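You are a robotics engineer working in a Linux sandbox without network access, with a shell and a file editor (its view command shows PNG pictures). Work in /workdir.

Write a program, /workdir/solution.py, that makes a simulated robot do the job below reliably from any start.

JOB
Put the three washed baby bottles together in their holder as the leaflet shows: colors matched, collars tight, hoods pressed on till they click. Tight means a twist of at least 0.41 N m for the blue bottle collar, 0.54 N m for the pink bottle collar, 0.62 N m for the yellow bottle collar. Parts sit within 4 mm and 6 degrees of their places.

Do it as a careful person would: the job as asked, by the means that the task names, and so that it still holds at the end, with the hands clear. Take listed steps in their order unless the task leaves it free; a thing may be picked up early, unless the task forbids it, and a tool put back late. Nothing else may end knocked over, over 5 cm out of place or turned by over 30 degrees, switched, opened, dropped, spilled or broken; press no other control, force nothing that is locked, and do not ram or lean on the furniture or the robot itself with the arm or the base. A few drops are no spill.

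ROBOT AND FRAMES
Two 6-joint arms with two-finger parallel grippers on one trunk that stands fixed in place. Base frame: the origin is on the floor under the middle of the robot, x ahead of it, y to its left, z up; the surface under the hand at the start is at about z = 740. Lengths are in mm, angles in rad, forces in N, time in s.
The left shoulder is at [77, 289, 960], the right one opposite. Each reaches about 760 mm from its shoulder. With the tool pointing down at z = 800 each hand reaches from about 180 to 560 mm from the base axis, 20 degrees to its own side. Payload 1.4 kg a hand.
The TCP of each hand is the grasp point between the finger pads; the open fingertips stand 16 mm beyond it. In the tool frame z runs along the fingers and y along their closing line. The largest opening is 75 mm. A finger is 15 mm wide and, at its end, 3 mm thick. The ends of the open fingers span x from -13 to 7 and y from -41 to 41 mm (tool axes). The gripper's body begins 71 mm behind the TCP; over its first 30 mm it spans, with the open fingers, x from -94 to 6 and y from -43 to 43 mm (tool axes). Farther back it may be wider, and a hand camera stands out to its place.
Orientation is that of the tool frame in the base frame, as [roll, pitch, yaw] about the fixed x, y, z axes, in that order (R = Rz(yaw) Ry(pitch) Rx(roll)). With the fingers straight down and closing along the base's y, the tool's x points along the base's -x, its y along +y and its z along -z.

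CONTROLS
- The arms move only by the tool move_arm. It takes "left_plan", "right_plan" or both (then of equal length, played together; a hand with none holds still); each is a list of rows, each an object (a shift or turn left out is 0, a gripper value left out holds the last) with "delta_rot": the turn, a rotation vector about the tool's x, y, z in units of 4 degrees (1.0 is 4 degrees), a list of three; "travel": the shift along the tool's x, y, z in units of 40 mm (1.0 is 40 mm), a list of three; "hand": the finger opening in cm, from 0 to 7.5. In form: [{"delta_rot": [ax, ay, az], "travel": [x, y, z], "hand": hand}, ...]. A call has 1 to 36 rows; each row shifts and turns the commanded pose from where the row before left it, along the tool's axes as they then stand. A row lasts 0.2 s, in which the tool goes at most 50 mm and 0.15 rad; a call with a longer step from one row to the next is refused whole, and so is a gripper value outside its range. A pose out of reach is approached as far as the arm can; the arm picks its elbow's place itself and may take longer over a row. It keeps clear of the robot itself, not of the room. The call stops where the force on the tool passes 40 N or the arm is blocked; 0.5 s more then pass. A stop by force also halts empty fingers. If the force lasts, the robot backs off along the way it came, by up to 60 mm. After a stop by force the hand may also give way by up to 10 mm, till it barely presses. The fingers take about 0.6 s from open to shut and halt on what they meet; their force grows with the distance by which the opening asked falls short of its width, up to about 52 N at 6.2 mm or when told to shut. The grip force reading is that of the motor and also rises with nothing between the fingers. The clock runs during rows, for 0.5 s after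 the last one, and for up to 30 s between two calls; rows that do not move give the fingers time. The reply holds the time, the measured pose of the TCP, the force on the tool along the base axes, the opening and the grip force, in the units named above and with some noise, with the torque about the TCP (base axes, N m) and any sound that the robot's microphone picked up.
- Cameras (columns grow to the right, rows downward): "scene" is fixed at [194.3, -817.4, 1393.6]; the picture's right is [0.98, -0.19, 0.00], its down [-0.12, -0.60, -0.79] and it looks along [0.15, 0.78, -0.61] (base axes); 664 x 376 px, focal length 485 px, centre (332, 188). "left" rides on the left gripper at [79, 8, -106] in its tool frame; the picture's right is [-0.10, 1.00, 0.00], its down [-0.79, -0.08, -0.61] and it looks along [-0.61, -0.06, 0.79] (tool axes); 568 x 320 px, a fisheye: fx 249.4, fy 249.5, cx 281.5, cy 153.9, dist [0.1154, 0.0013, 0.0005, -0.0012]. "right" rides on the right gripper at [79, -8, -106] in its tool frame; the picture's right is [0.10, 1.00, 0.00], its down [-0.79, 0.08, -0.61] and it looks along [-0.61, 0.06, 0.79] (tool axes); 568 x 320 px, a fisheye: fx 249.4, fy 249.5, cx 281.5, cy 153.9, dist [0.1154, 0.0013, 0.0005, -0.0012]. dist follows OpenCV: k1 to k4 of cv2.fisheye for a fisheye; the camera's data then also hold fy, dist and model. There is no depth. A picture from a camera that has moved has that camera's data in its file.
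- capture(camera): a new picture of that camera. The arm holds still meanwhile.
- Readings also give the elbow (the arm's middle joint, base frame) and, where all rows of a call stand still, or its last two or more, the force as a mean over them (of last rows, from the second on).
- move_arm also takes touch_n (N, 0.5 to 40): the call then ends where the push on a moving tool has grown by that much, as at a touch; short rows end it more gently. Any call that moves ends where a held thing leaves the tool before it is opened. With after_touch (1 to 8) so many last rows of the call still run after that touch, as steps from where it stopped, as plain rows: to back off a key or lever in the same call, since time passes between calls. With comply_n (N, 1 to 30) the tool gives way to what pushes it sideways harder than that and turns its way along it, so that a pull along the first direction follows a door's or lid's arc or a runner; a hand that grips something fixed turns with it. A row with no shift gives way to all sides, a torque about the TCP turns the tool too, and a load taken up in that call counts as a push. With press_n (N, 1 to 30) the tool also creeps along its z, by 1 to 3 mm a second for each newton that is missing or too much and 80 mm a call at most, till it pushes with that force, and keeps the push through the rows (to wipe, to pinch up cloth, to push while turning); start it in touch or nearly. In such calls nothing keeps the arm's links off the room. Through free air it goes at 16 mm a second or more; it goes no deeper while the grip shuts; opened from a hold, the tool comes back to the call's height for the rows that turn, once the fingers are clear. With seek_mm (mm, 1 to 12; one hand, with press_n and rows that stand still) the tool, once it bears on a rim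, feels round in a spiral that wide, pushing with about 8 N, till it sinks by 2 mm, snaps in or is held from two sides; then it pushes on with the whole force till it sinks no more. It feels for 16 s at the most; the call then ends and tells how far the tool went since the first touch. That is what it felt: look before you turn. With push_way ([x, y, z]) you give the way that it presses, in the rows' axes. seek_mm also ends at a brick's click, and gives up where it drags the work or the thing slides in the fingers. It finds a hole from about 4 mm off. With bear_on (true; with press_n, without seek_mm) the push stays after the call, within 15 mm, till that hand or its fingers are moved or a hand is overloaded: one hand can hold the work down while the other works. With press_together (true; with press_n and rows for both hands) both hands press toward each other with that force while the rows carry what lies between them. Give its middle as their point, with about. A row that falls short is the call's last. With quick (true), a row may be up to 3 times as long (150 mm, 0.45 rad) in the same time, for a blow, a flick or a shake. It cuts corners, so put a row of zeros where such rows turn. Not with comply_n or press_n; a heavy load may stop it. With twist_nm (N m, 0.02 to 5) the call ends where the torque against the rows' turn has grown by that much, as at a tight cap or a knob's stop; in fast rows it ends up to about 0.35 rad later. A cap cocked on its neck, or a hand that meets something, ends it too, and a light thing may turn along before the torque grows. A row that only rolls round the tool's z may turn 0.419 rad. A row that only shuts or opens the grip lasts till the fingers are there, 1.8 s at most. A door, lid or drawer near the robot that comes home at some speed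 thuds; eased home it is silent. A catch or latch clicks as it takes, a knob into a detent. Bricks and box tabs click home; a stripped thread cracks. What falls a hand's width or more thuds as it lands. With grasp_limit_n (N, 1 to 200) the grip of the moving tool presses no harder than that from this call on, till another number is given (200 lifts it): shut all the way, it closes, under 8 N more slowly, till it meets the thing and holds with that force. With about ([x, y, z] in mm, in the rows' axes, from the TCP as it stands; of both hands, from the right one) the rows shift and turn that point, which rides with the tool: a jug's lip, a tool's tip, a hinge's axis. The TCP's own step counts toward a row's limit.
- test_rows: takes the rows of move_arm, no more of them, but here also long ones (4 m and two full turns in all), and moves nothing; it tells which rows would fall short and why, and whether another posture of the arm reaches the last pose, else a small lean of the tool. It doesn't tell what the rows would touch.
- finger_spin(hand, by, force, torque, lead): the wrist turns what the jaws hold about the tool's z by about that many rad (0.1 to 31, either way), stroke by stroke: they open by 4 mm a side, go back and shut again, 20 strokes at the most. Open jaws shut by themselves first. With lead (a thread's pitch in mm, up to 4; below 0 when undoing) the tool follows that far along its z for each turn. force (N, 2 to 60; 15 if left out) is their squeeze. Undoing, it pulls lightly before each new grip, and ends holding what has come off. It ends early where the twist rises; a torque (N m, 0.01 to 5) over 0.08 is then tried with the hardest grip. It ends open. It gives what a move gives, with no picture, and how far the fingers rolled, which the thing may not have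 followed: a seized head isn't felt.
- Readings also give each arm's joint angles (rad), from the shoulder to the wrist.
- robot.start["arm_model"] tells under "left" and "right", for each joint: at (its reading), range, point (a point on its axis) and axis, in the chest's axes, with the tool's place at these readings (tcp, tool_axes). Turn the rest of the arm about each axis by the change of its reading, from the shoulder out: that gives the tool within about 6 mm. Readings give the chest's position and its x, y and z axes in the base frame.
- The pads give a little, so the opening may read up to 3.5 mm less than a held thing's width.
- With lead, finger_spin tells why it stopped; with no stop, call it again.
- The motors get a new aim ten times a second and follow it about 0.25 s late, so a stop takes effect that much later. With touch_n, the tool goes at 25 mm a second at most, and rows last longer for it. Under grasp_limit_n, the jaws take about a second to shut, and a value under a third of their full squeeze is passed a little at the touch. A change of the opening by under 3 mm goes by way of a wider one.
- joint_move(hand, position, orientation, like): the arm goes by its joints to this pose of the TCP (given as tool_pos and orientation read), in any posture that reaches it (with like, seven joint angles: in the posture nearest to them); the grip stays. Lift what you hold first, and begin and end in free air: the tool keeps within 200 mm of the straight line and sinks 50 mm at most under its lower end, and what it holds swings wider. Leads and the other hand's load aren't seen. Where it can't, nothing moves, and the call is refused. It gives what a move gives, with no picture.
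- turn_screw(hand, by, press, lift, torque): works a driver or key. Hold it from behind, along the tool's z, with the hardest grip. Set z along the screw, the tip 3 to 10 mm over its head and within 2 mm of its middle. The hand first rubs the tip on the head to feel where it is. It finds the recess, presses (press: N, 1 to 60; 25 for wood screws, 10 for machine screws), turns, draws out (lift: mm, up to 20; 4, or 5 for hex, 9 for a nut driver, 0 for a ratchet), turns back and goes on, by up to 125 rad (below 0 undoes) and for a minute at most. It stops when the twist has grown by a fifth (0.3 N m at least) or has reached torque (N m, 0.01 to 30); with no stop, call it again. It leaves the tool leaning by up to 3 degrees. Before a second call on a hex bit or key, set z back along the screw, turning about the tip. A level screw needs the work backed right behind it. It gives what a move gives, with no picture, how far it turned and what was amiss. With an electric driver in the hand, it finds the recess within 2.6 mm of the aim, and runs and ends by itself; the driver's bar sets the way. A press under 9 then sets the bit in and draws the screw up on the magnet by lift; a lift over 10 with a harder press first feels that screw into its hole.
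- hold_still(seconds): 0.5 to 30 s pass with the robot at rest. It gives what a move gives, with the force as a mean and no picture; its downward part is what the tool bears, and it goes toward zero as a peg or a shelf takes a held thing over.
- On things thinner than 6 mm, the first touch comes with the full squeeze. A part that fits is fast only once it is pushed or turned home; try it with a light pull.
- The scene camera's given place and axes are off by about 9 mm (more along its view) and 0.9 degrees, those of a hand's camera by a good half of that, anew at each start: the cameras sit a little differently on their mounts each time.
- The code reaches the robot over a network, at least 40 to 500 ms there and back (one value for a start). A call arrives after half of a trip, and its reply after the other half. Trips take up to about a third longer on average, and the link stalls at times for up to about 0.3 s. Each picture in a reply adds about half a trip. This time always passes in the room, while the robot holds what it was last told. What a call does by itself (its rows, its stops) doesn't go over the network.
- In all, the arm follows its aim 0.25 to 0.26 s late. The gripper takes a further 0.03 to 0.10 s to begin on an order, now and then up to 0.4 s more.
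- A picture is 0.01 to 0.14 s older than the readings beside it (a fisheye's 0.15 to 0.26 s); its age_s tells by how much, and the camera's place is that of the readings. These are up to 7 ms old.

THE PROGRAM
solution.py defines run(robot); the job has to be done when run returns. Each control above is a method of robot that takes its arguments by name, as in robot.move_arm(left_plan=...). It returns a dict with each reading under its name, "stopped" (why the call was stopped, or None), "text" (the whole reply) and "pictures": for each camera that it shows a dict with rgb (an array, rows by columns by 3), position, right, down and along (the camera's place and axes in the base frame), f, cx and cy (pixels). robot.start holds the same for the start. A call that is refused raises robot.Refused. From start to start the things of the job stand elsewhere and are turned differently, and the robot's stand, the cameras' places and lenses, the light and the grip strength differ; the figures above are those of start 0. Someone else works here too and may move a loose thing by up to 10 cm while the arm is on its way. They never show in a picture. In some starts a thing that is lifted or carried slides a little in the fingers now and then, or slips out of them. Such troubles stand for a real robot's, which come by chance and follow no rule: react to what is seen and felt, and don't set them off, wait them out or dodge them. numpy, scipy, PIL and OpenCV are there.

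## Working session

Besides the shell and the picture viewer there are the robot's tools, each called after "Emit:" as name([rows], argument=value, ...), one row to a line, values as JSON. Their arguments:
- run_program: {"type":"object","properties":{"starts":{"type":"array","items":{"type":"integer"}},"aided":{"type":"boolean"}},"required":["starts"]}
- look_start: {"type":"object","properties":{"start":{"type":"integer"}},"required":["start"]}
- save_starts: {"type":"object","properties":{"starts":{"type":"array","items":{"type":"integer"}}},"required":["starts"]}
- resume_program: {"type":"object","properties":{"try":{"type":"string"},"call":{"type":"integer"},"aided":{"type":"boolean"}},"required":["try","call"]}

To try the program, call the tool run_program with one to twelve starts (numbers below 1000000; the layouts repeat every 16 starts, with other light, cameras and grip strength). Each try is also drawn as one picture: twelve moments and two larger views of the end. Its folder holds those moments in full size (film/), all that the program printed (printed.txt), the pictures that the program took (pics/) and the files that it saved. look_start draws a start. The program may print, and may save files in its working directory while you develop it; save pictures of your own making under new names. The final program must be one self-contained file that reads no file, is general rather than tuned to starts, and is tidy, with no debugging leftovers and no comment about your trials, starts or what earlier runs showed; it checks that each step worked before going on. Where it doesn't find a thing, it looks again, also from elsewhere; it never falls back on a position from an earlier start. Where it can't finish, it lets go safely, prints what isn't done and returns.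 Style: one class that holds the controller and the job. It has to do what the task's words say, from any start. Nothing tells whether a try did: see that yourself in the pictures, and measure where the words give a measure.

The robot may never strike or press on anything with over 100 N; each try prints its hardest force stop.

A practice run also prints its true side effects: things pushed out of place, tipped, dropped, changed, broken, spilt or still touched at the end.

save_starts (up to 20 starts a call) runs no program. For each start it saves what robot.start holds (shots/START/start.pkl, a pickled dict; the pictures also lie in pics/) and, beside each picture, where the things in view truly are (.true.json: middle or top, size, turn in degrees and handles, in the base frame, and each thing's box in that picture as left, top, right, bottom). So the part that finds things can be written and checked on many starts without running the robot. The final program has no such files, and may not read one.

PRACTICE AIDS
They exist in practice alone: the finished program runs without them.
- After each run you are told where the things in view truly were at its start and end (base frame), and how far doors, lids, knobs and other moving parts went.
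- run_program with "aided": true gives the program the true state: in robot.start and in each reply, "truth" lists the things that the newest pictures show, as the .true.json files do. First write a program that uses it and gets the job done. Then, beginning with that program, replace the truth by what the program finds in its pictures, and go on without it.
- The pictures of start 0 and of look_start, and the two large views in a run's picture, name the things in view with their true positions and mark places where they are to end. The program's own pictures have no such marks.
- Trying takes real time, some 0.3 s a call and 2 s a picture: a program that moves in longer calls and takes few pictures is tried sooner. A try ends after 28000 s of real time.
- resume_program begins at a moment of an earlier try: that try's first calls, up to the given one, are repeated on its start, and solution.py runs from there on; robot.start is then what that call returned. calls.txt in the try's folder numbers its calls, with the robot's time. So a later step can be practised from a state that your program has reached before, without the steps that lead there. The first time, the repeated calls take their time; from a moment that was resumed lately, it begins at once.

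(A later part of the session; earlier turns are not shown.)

```bash
cd /workdir; ls; ls src tools; wc -l src/*.py
```

```text
pics
runs
shots
solution.py
src
start0
tools
view
src:
__pycache__
a_const.py
a_head.py
a_init.py
b_kin.py
c_motion.py
d_pictures.py
e_parts.py
f_search.py
g_plan.py
h_handle.py
i_job.py
main.py

tools:
__pycache__
att.py
ba.py
bias.py
build.py
cal.py
calls.py
dev.py
ed.py
evalfit.py
evalplan.py
evalsearch.py
fake.py
fit.py
lag.py
lib.py
montage.py
movedata.py
plot.py
shots.py
show.py
stiff.py
traced.py
world.py
wrapper.py
    77 src/a_const.py
   130 src/a_head.py
    50 src/a_init.py
   112 src/b_kin.py
   131 src/c_motion.py
   123 src/d_pictures.py
   245 src/e_parts.py
   205 src/f_search.py
   161 src/g_plan.py
   297 src/h_handle.py
   227 src/i_job.py
  1760 src/main.py
  3518 total
```

```bash
cd /workdir; cat src/a_head.py src/a_const.py src/a_init.py src/b_kin.py src/c_motion.py
```

```text
"""Puts three baby bottles together in their holder, guided by the two hand cameras.

Lengths are in mm and angles in rad. A pose is a 4 x 4 matrix in the table's frame; a part's pose
has its origin at the middle of its foot and its z along the part's axis.
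"""
from collections import Counter
from contextlib import suppress
from itertools import combinations, cycle, product
from types import SimpleNamespace

import cv2
import numpy as np
from numpy.linalg import inv, norm
from scipy.ndimage import gaussian_filter1d
from scipy.spatial.transform import Rotation

HANDS = ("left", "right")
SIDE = {"left": 1, "right": -1}
OTHER = {"left": "right", "right": "left"}
JOINTS = [0, 1, 3, 4, 5, 6]
EX, EY, EZ = np.eye(3)
TABLE = 740.0

# Per joint: N m for each rad that it trails its command; how far it trails by friction, how much
# more for each N m that it bears, and how far that load pulls it down.
STIFFNESS = np.array([80.0, 80, 80, 10, 10, 10])
FRICTION = np.array([4, 3.1, 6.8, 7.1, 6.2, 5.9]) / 1000
FRICTION_BY_LOAD = np.array([0, 1.37, 0.43, 0, 6.8, 0]) / 1000
DROOP = np.array([0, 0.38, 0.25, 0.85, 2.6, 0]) / 1000
GEAR_PLAY = 0.003
STRAIGHT_ELBOW = 0.24
LINK_WEIGHTS = np.array([0.0, 12, 9, 4.5, 4, 6])

# An arm's errors: shift and turn of its base; per joint an offset, a sag per N m and the play of
# its gear; shift and turn of the camera on its mount. Expected values and their spreads.
ERROR_MEAN = np.r_[np.zeros(12), np.radians([0, 0.05, 0.04, 0.5, 1, 0, -0.15, -0.03, 0, 0, -0.07, -0.04]),
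                   np.zeros(6)]
ERROR_SPREAD = np.r_[15, 10, 8, np.radians([0.7, 1, 0.5, 0.3, 0.6, 0.6, 3, 1.5, 3]),
                     np.radians([0.001, 0.03, 0.03, 0.4, 0.5, 0.3, 0.05, 0.04, 0.03, 0.04, 0.05, 0.05]),
                     5, 5, 5, np.radians([0.4, 0.4, 0.4])]
HOME_ERROR = np.array([2.0, 8, 3])
JITTER = np.radians([0.05, 0.02, 0.02, 0.035, 0.04, 0.04])

# Where the right hand looks from (x, y, z, heading, tilt, lean to the side); the left mirrors it.
SURVEY = [(300, -330, 940, -0.3, -0.25, 0), (430, -280, 930, -0.8, 0.3, 0.2), (570, -340, 925, -0.1, 0.55, 0),
          (500, -400, 930, 1.1, 0.45, 0), (480, -220, 930, 1.5, 0.35, -0.2), (590, -170, 925, 0.3, 0.7, 0),
          (450, -120, 930, 0.1, 0.2, 0.25), (310, -130, 950, 1.0, 0.0, 0), (340, -200, 980, 0.0, -0.05, -0.2),
          (320, -400, 980, 0.7, 0.3, 0)]

#CONSTANTS


def unit(v):
    v = np.asarray(v, float)
    return v / (norm(v, axis=-1, keepdims=True) + 1e-12)


def rot(vector):
    return Rotation.from_rotvec(vector).as_matrix()


def rotvec(matrix):
    return Rotation.from_matrix(matrix).as_rotvec()


def frame(axes, origin):
    pose = np.eye(4)
    pose[:3, :3], pose[:3, 3] = axes, origin
    return pose


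def apply(pose, points):
    return np.asarray(points, float) @ pose[:3, :3].T + pose[:3, 3]


def shifted(pose, by):
    return frame(pose[:3, :3], pose[:3, 3] + by)


def turned(pose, vector, about):
    axes = rot(vector)
    return frame(axes, about - axes @ about) @ pose


def hand_pose(position, heading, tilt):
    """Fingers down, closing line level, the tips leaning by tilt toward heading."""
    return frame(rot(heading * EZ) @ rot(-tilt * EY) @ np.diag([-1.0, 1, -1]), position)


def blend(a, b, share):
    return frame(rot(share * rotvec(b[:3, :3] @ a[:3, :3].T)) @ a[:3, :3], (a + share * (b - a))[:3, 3])


def between(a, b, step, turn):
    """Poses after a, up to and including b, that start and end gently."""
    count = np.ceil(1.3 * max(norm((b - a)[:3, 3]) / step, norm(rotvec(b[:3, :3] @ a[:3, :3].T)) / turn, 0.1))
    even = np.arange(1, count + 1) / count
    return [blend(a, b, share) for share in even - 0.1 * np.sin(2 * np.pi * even)]


def nudge(twist):
    return frame(rot(twist[3:]), twist[:3])


def displaced(pose, twist):
    """The pose shifted, and turned about its own origin, along the axes that it is given in."""
    return frame(rot(twist[3:]) @ pose[:3, :3], pose[:3, 3] + twist[:3])


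def leaning(a, b):
    """The least turn that takes direction a to direction b."""
    return unit(np.cross(a, b)) * np.arctan2(norm(np.cross(a, b)), a @ b)


def raised(pose, height):
    return shifted(pose, height * EZ)


def carry(lever):
    """Maps a body's small shift and turn at one point to those at a point that lies lever farther."""
    matrix = np.eye(6)
    matrix[:3, 3:] = np.cross(np.eye(3), lever).T
    return matrix


def both(axes):
    return np.kron(np.eye(2), axes)


#HELPERS
# Half sections of the round parts: radius, height, and whether that corner shows as a line.
PROFILES = {
    "cup": [(0, 0, 0), (30, 0, 0), (31.4, 35.6, 1), (26.7, 34, 1), (27, 6, 0), (0, 6, 0)],
    "bottle": [(0, 0, 0), (25.5, 0, 0), (26, 55, 1), (26, 72, 1), (26, 77, 0), (21.8, 84.3, 0), (17.4, 93, 0),
               (17.4, 104.6, 1), (15.6, 104.6, 1), (15, 93, 0), (0, 93, 0)],
    "vent": [(0, 0, 0), (3.7, 0, 0), (3.7, 62, 0), (17, 62, 0), (17, 65, 1), (8.5, 65, 0), (8.5, 75, 1), (0, 75, 0)],
    "nipple": [(0, 0, 0), (17.1, 0, 0), (17.3, 2, 0), (13.6, 3, 0), (14, 12, 0), (11.7, 18, 0), (4.2, 24, 0),
               (5.2, 27, 0), (5.4, 31.7, 0), (4.1, 36, 0), (0, 37, 0)],
    "collar": [(20, 0, 0), (24.5, 0, 0), (24.7, 13, 1), (21, 13, 0), (21.5, 19.7, 1), (14, 19.7, 1), (14.5, 18.5, 0),
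               (20, 18, 0)],
    "hood": [(0, 0, 0), (24.4, 0, 0), (24.6, 23, 0), (21.8, 39.3, 0), (15.4, 45.1, 0), (8.2, 47.4, 0), (0, 48, 0)],
}
CUP_PITCH = 88.0

# Convex bodies of a hand in the tool's frame as rows (a, b, c, d) of a x + b y + c z <= d; the
# finger is the one on the +y side, with the gripper shut.
FINGER_PLANES = np.array([[0, -1, 0, 0], [0, 0.96, 0.28, 7.4], [1, 0, 0, 8], [-0.81, 0, 0.58, 15.8],
                          [0, 0, 1, 15], [0, 0, -1, 75]])
BODY_PLANES = np.array([[1, 0, 0, 8], [-1, 0, 0, 90], [0, 1, 0, 50], [0, -1, 0, 50], [0, 0, 1, -62],
                        [0, 0, -1, 220]])

# Brightness and two colour contrasts from red, green and blue.
OPPONENTS = np.float32([[1 / 3, 1.2, 0.7], [1 / 3, -1.2, 0.7], [1 / 3, 0, -1.4]])

COLOURS = ("blue", "pink", "yellow")
HUES = {"blue": (215, 16), "pink": (337, 24), "yellow": (48, 10), "amber": (39, 6), "green": (152, 18)}

WANTED = ([(kind, colour) for kind in ("bottle", "collar", "hood") for colour in COLOURS]
          + 3 * [("vent", "green"), ("nipple", "amber")])

# Per kind: points of its surface (radius toward the eye, height, 1 where it has the part's colour);
# the least and the usual saturation; how well its outline usually matches; its foot over the table.
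SPOTS = {"bottle": [(26, 63, 1), (26, 40, 0), (20, 87, 0)], "collar": [(23, 10, 1), (-18, 19, 1), (0, 45, 0)],
         "hood": [(24, 12, 1), (22, 30, 1), (0, 38, 1)], "nipple": [(12, 8, 1), (0, 14, 1), (0, 55, 0)],
         "vent": [(5, 71, 1), (12, 65, 1)]}
SATURATION = {"bottle": (0.22, 0.42), "collar": (0.22, 0.42), "hood": (0.1, 0.23), "nipple": (0.38, 0.54),
              "vent": (0.22, 0.42)}
USUAL_MATCH = {"bottle": 0.62, "collar": 0.85, "hood": 0.85, "nipple": 0.7, "vent": 0.55, "cup": 0.7}
STAND = {"vent": 12.0}
WORK_AREA = np.array([[150.0, -540], [820, 480]])

# Height of a part's foot over that of its cup or bottle: clear of all below it, the most at which
# it can be in, where it comes to rest, and home.
HEIGHTS = {"bottle": (36, 10, 6, 6), "vent": (105, 46, 43, 43), "nipple": (118, 112, 108, 108),
           "collar": (145, 102.5, 100, 94), "hood": (145, 111.7, 110.5, 108)}

# The way in, as offset along the hand's heading, height and tilt. A cap is hooked over what it
# covers with its near side low, drawn against it and then levelled, which centres it.
WAYS_IN = {"bottle": [(-1, 41, 0), (-1, 22, 0), (-0.5, 4.5, 0)],
           "vent": [(-1, 54, 0), (-1, 46, 0), (-0.5, 42, 0)],
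           "nipple": [(-4.5, 124, 0.2), (-4.5, 116, 0.2), (3, 114, 0.2), (1, 110, 0), (-0.7, 107, 0)],
           "collar": [(-4, 116, 0.17), (-4, 108, 0.17), (3, 102.5, 0.17), (1.5, 101, 0), (-0.7, 99, 0)],
           "hood": [(-4.5, 121, 0.19), (-4.5, 112.5, 0.19), (3, 111.5, 0.19), (1.5, 110.5, 0), (-0.7, 109.5, 0)]}
TIGHT = {"blue": 0.41, "pink": 0.54, "yellow": 0.62}

# Per kind: the fingers' lowest corner over the part's foot, how far beyond the TCP the part's axis
# passes, the opening to approach with, and the width when held.
GRASPS = {"bottle": (50.0, 0.0, 70.0, 51.0), "vent": (69.0, 9.0, 40.0, 16.3), "nipple": (7.5, 7.0, 50.0, 26.2),
          "collar": (2.5, 7.0, 68.0, 48.5), "hood": (3.5, 5.0, 68.0, 47.9)}
TILTS = (0.35, 0.5, 0.65, 0.78, 0.86, 0.94)
SWINGS = np.linspace(-1.54, 1.54, 23)

# Balls that fill a hand with its gripper shut (x, y, z, radius); the fingers' are on the +y side.
FINGER_BALLS = np.array([(-4, 1.5, 13, 2), (4, 1.5, 13, 2), (-15, 4, -2, 4), (3, 4, -2, 4), (-25, 6.5, -20, 6.5),
                         (1, 6.5, -20, 6.5), (-47, 11, -50, 11), (-24, 11, -50, 11), (-3, 11, -50, 11),
                         (-78, 12, -66, 12), (-42, 12, -66, 12), (-6, 12, -66, 12)])
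BODY_BALLS = np.array([(x, y, -79, 12) for x in (-77, -41, -5) for y in (-37, 0, 37)]
                      + [(-43, 0, z, 34) for z in (-115, -155, -195, -235)]
                      + [(20, 0, -120, 10), (55, 0, -120, 10), (88, 0, -117, 21)])

# Half length, half width and height of the things that are not round.
BLOCKS = {"holder": (128.0, 40.0, 8.0), "rack": (85.0, 32.0, 74.0)}
ROBOT_STAND = [[-50, 0, 0, 200, 600, 0, 925], [-50, 0, 0, 222, 420, 0, 848]]
CRUISE = 865.0
PARKING = (283.0, 418.0, 1000.0)
TWIST_PLACE = np.array([370.0, 0, 888])
MOST_MISHAPS = 20
class Unfinished(Exception):
    """A step of the job that could not be done."""


class Mishap(Exception):
    """Something went otherwise than planned; the step is worth another try."""


class Thing(SimpleNamespace):
    """A record that equals only itself."""
    __eq__, __ne__, __hash__ = object.__eq__, object.__ne__, object.__hash__


class BottleAssembler:
    """Controller and job. One Kalman filter holds the arms' errors and the poses of all parts."""

    def __init__(self, robot):
        self.robot = robot
        self.reading = robot.start
        self.mean, self.cov = np.zeros(0), np.zeros((0, 0))
        self.arms = {hand: self.make_arm(hand) for hand in HANDS}
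        self.jitters = cycle([self.add_unknowns(np.zeros(6), JITTER) for _ in range(2 * len(SURVEY) + 4)])
        self.shapes = {kind: self.make_shape(kind) for kind in PROFILES}
        self.parts, self.stands, self.surroundings, self.lost = [], [], [], []
        self.wanted, self.cups = Counter(WANTED), {}
        self.holder = self.rack = self.ground = self.doubt = None
        self.shaken = self.cleared = self.checked = False
        self.clicks = 0

    # ---------------------------------------------------------------- filter

    def add_unknowns(self, mean, spread):
        size = len(self.mean)
        self.mean = np.r_[self.mean, mean]
        self.cov = np.pad(self.cov, (0, len(mean)))
        self.cov[size:, size:] = np.diag(np.square(spread))
        return np.arange(size, len(self.mean))

    def forget(self, unknowns, spread):
        self.cov[unknowns], self.cov[:, unknowns], self.mean[unknowns] = 0, 0, 0
        self.cov[unknowns, unknowns] = np.square(spread)

    def learn(self, slope, surprise, noise):
        """Takes in a measurement that exceeds its prediction by surprise."""
        shared = self.cov @ slope.T
        gain = shared @ inv(slope @ shared + noise)
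        self.mean = self.mean + gain @ surprise
        self.cov = self.cov - gain @ shared.T
        self.cov = (self.cov + self.cov.T) / 2

    # ---------------------------------------------------------------- kinematics

    def make_arm(self, hand):
        """The arm's geometry with all joints at zero, and its state."""
        model, chest = self.reading["arm_model"][hand], np.array(self.reading["chest position"])
        pose, points, axes = np.eye(4), [], []
        for j in JOINTS:
            points.append(apply(pose, chest + model["point"][j]))
            axes.append(np.round(pose[:3, :3] @ model["axis"][j]))
            pose = pose @ turned(np.eye(4), -model["at"][j] * unit(model["axis"][j]), chest + model["point"][j])
        zero = pose @ frame(np.transpose(model["tool_axes"]), chest + model["tcp"])
        zero[:3, :3] = np.round(zero[:3, :3])
        points = np.array(points)
        points[:, 1] = points[0, 1]
        points[4] = points[5] = points[3] + (zero[2, 3] - points[3, 2]) * EZ
        arm = Thing(
            name=hand, side=SIDE[hand], points=points, axes=np.array(axes), zero=zero,
            limits=np.array(model["range"])[JOINTS], wrist=apply(inv(zero), points[5]),
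            errors=self.add_unknowns(ERROR_MEAN, ERROR_SPREAD), jitter=self.add_unknowns(np.zeros(6), JITTER),
            play=np.zeros(6), parked=False, gripped=None, opening=75.0, tilt=0.0)
        arm.aim = self.read_pose(hand)
        arm.q = self.joints(arm, arm.aim)
        arm.mount = inv(arm.aim) @ self.read_camera(self.reading["pictures"][hand])
        tool, slope = self.true_tool(self.posture(arm))
        self.learn(slope[:3], (arm.aim - tool)[:3, 3], np.diag(np.square(HOME_ERROR)))
        return arm

    @staticmethod
    def chain(arm, q):
        """The tool's pose at joint angles q, and a point and the direction of each joint's axis."""
        axes, origin, points, lines = np.eye(3), np.zeros(3), [], []
        for point, line, turn in zip(arm.points, arm.axes, rot(arm.axes * q[:, None])):
            points.append(origin + axes @ point)
            lines.append(axes @ line)
            axes = axes @ turn
            origin = points[-1] - axes @ point
        return frame(axes, origin) @ arm.zero, np.array(points), np.array(lines)

    @staticmethod
    def joints(arm, pose):
        """Joint angles that give the pose, elbow up; the arm is straight where the pose is too far."""
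        wrist = apply(pose, arm.wrist) - arm.points[0]
        heading = np.arctan2(wrist[1], wrist[0])
        out = np.array([np.cos(heading), np.sin(heading), 0])
        x, z = pose[:3, 0], pose[:3, 2]
        pitch = np.arctan2(z @ out, z[2]) % (2 * np.pi)
        swing = np.arccos(np.clip(-arm.side * (z[1] * out[0] - z[0] * out[1]), -1, 1))
        level = out * np.cos(pitch) - EZ * np.sin(pitch)
        roll = arm.side * np.arctan2(pose[:3, 1] @ level, x @ level)
        shoulder, upper, fore, last = (complex(d[2], d[0]) for d in np.diff(arm.points[:5], axis=0))
        span = complex(wrist[2], wrist @ out) - shoulder - last * np.exp(1j * pitch)
        cosine = (abs(span) ** 2 - abs(upper) ** 2 - abs(fore) ** 2) / (2 * abs(upper) * abs(fore))
        elbow = np.arccos(np.clip(cosine, -1, 1)) - np.angle(fore / upper)
        lift = np.angle(span / (upper + fore * np.exp(1j * elbow)))
        return np.array([-arm.side * heading, lift, elbow, pitch - lift - elbow, swing, roll])

    def loads(self, arm, q):
        """Roughly the torque of the arm's own weight on each joint, in N m."""
        tool, points, lines = self.chain(arm, q)
        centres = np.vstack([(points[:4] + points[1:5]) / 2, points[5], apply(tool, [-43, 0, -90])])
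        weights = LINK_WEIGHTS[:, None]
        levers = np.cumsum((centres * weights)[::-1], 0)[::-1] - np.cumsum(weights[::-1], 0)[::-1] * points
        return (levers[:, 0] * lines[:, 1] - levers[:, 1] * lines[:, 0]) / 1000

    def base(self, arm):
        error = self.mean[arm.errors]
        return shifted(turned(np.eye(4), error[3:6], arm.points[0]), error[:3])

    def joint_errors(self, arm, loads, play, jitter):
        offset, sag, gear = self.mean[arm.errors[6:24]].reshape(3, 6)
        return offset + sag * loads + gear * play + self.mean[jitter]

    def posture(self, arm, q=None):
        q = arm.q if q is None else q
        return SimpleNamespace(arm=arm, q=q, loads=self.loads(arm, q), play=arm.play, jitter=arm.jitter)

    def true_tool(self, posture):
        """Where the tool truly is in a posture, and how its shift and turn depend on the unknowns."""
        arm, base = posture.arm, self.base(posture.arm)
        tool, points, lines = self.chain(
            arm, posture.q + self.joint_errors(arm, posture.loads, posture.play, posture.jitter))
        by_joint = both(base[:3, :3]) @ np.vstack([np.cross(lines, tool[:3, 3] - points).T, lines.T])
        tool = base @ tool
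        slope = np.zeros((6, len(self.mean)))
        slope[:, arm.errors[:24]] = np.hstack([
            carry(tool[:3, 3] - arm.points[0]), by_joint, by_joint * posture.loads, by_joint * posture.play])
        slope[:, posture.jitter] = by_joint
        return tool, slope

    def true_camera(self, posture):
        arm = posture.arm
        tool, slope = self.true_tool(posture)
        camera = tool @ arm.mount @ nudge(self.mean[arm.errors[24:]])
        slope = carry(camera[:3, 3] - tool[:3, 3]) @ slope
        slope[:, arm.errors[24:]] = both(camera[:3, :3])
        return camera, slope

    def tool(self, arm):
        return self.true_tool(self.posture(arm))[0]

    def solve(self, arm, goal):
        """The joint readings, gear play aside, at which the tool truly is at goal."""
        q = self.joints(arm, inv(self.base(arm)) @ goal)
        return q - self.joint_errors(arm, self.loads(arm, q - self.mean[arm.errors[6:12]]), 0, arm.jitter)

    def leeway(self, arm, goal):
        """How far the joints stay from their limits and the elbow from being straight at goal."""
        q = np.array([self.joints(arm, inv(self.base(arm)) @ goal) - self.mean[arm.errors[6:12]],
                      self.joints(arm, goal)])
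        return min((q - arm.limits[:, 0]).min(), (arm.limits[:, 1] - q).min(),
                   (q[:, 2].min() - STRAIGHT_ELBOW - 0.17) / 2.4)

    # ---------------------------------------------------------------- motion

    def read(self, arm, name):
        return np.array(self.reading[f"{arm.name}_{name}"])

    def read_pose(self, hand):
        axes = Rotation.from_euler("xyz", self.reading[f"{hand}_orientation"]).as_matrix()
        return frame(axes, self.reading[f"{hand}_tool_pos"])

    def listen(self, reply):
        self.clicks += any(sound in str(reply.get("heard")) for sound in ("snap", "click"))
        return reply

    def take_reading(self, reply):
        self.reading = self.listen(reply)
        for arm in self.arms.values():
            q = self.joints(arm, self.read_pose(arm.name))
            arm.play = np.clip(arm.play + (q - arm.q) / GEAR_PLAY, -1, 1)
            arm.q = q

    def rows_to(self, arm, steps):
        """The rows that lead through commanded poses; a number among them sets the opening."""
        rows = []
        for step in steps:
            if np.isscalar(step):
                rows.append({"hand": step / 10})
                continue
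            shift, spin = step[:3, 3] - arm.aim[:3, 3], rotvec(arm.aim[:3, :3].T @ step[:3, :3])
            count = int(max(norm(shift) / 49, norm(spin) / 0.148)) + 1
            for i in range(count):
                axes = arm.aim[:3, :3] @ rot(spin * i / count)
                rows.append({"travel": (shift @ axes / count / 40).tolist(),
                             "delta_rot": (np.degrees(spin) / count / 4).tolist()})
            arm.aim = step
        return rows

    def send(self, aims):
        """Plays a list of commanded poses and openings for each hand."""
        plans = {hand: self.rows_to(self.arms[hand], steps) for hand, steps in aims.items()}
        length = max(map(len, plans.values()))
        for first in range(0, length, 36):
            self.take_reading(self.robot.move_arm(**{
                f"{hand}_plan": (rows + [{"travel": [0, 0, 0]}] * (length - len(rows)))[first:first + 36]
                for hand, rows in plans.items()}))
            trouble = self.reading["stopped"] or next((key for key in self.reading if "out of reach" in key), None)
            if trouble:
                for hand in plans:
                    self.start_afresh(self.arms[hand])
                raise Mishap(trouble.split(";")[0])

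    def start_afresh(self, arm):
        """After a call that was cut short, makes the commanded pose the one at which the hand stands."""
        arm.aim = self.read_pose(arm.name)
        with suppress(self.robot.Refused):
            self.take_reading(self.robot.joint_move(hand=arm.name, **{
                name: self.read(arm, reading).tolist()
                for name, reading in (("position", "tool_pos"), ("orientation", "orientation"), ("like", "joint angles"))}))

    def command(self, arm, q, way=0, strain=0):
        """The commanded pose that holds the joints at q, or brings them there from the given way."""
        loads = self.loads(arm, q)
        q = q + way * (FRICTION + FRICTION_BY_LOAD * abs(loads)) - DROOP * loads + strain
        return self.chain(arm, np.r_[q[:2], max(q[2], STRAIGHT_ELBOW + 0.14), q[3:]])[0]

    def aims_along(self, arm, stations):
        """Commanded poses that take the tool through true poses in spite of friction and gear play."""
        gear = self.mean[arm.errors[18:24]]
        links, way, aims = arm.q + gear * arm.play, np.zeros(6), []
        for pose, push in stations:
            change = self.solve(arm, pose) - links
            tool, points, lines = self.chain(arm, links)
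            by_joint = np.cross(lines, tool[:3, 3] - points).T
            idle = change * (abs(change) < [0, 0, 0, 0.005, 0.005, 0.005])
            change += np.r_[np.linalg.solve(by_joint[:, :3], by_joint @ idle), 0, 0, 0] - idle
            moves = abs(change) > 0.0005
            links, way = links + change * moves, np.where(moves, np.sign(change), way)
            aims.append(self.command(arm, links - gear * np.where(way, way, arm.play), way,
                                     -push * by_joint[2] / 1000 / STIFFNESS))
        return aims

    def paced(self, arm, path):
        """The path after its first pose, slowed where the links would not keep up with the motors."""
        offsets = [self.joints(arm, pose) - self.solve(arm, pose) for pose in path]
        counts = np.minimum(abs(np.diff(offsets, axis=0)).max(1) // 0.012 + 1, 12)
        return [blend(a, b, share) for a, b, count in zip(path, path[1:], counts)
                for share in np.arange(1, count + 1) / count]

    def stations(self, arm, stages, step, turn):
        """A true pose and a downward push for each row; a stage is a pose, or a number that sets the push."""
        pose, push, rows = self.tool(arm), 0.0, []
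        for stage in stages:
            if np.isscalar(stage):
                ramp = np.linspace(push, stage, int(abs(stage - push) / 5) + 2)
                rows, push = rows + [(pose, each) for each in np.r_[push, ramp]], stage
            else:
                leg = self.paced(arm, [pose] + between(pose, stage, step, turn))
                rows, pose = rows + [(each, push) for each in leg], stage
        return rows

    def move_hands(self, goals, step=40.0, turn=0.13, opening=None):
        """Takes each hand through its stages, after setting the opening if one is given."""
        aims, endings = {}, {}
        for hand, stages in goals.items():
            arm = self.arms[hand]
            stations = self.stations(arm, stages, step, turn)
            steps = self.aims_along(arm, stations)
            aims[hand] = [self.slack(arm), opening] * (opening is not None) + steps + steps[-1:] * (2 + (step > 20))
            endings[hand] = self.solve(arm, stations[-1][0]) - self.solve(arm, stations[-3:][0][0])
        self.send(aims)
        for hand, last in endings.items():
            self.arms[hand].play = np.where(abs(last) > 0.01, np.sign(last), self.arms[hand].play)

    def move(self, arm, *stages, **manner):
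        self.move_hands({arm.name: stages}, **manner)

    def settle(self, arm, goal):
        for _ in range(2):
            if norm((self.tool(arm) - goal)[:3, 3] * [1, 1, 0.8]) > 1.9:
                self.move(arm, goal, step=6)

    def slack(self, arm):
        """The commanded pose at which the hand stays where it is and presses on nothing."""
        return self.command(arm, arm.q)

    def grip(self, arm, opening):
        self.send({arm.name: [self.slack(arm), opening]})
        return float(self.read(arm, "gripper_width"))

    def let_go(self, arm):
        arm.gripped = None
        self.send({arm.name: [self.slack(arm)] * 3 + [arm.opening]})
```

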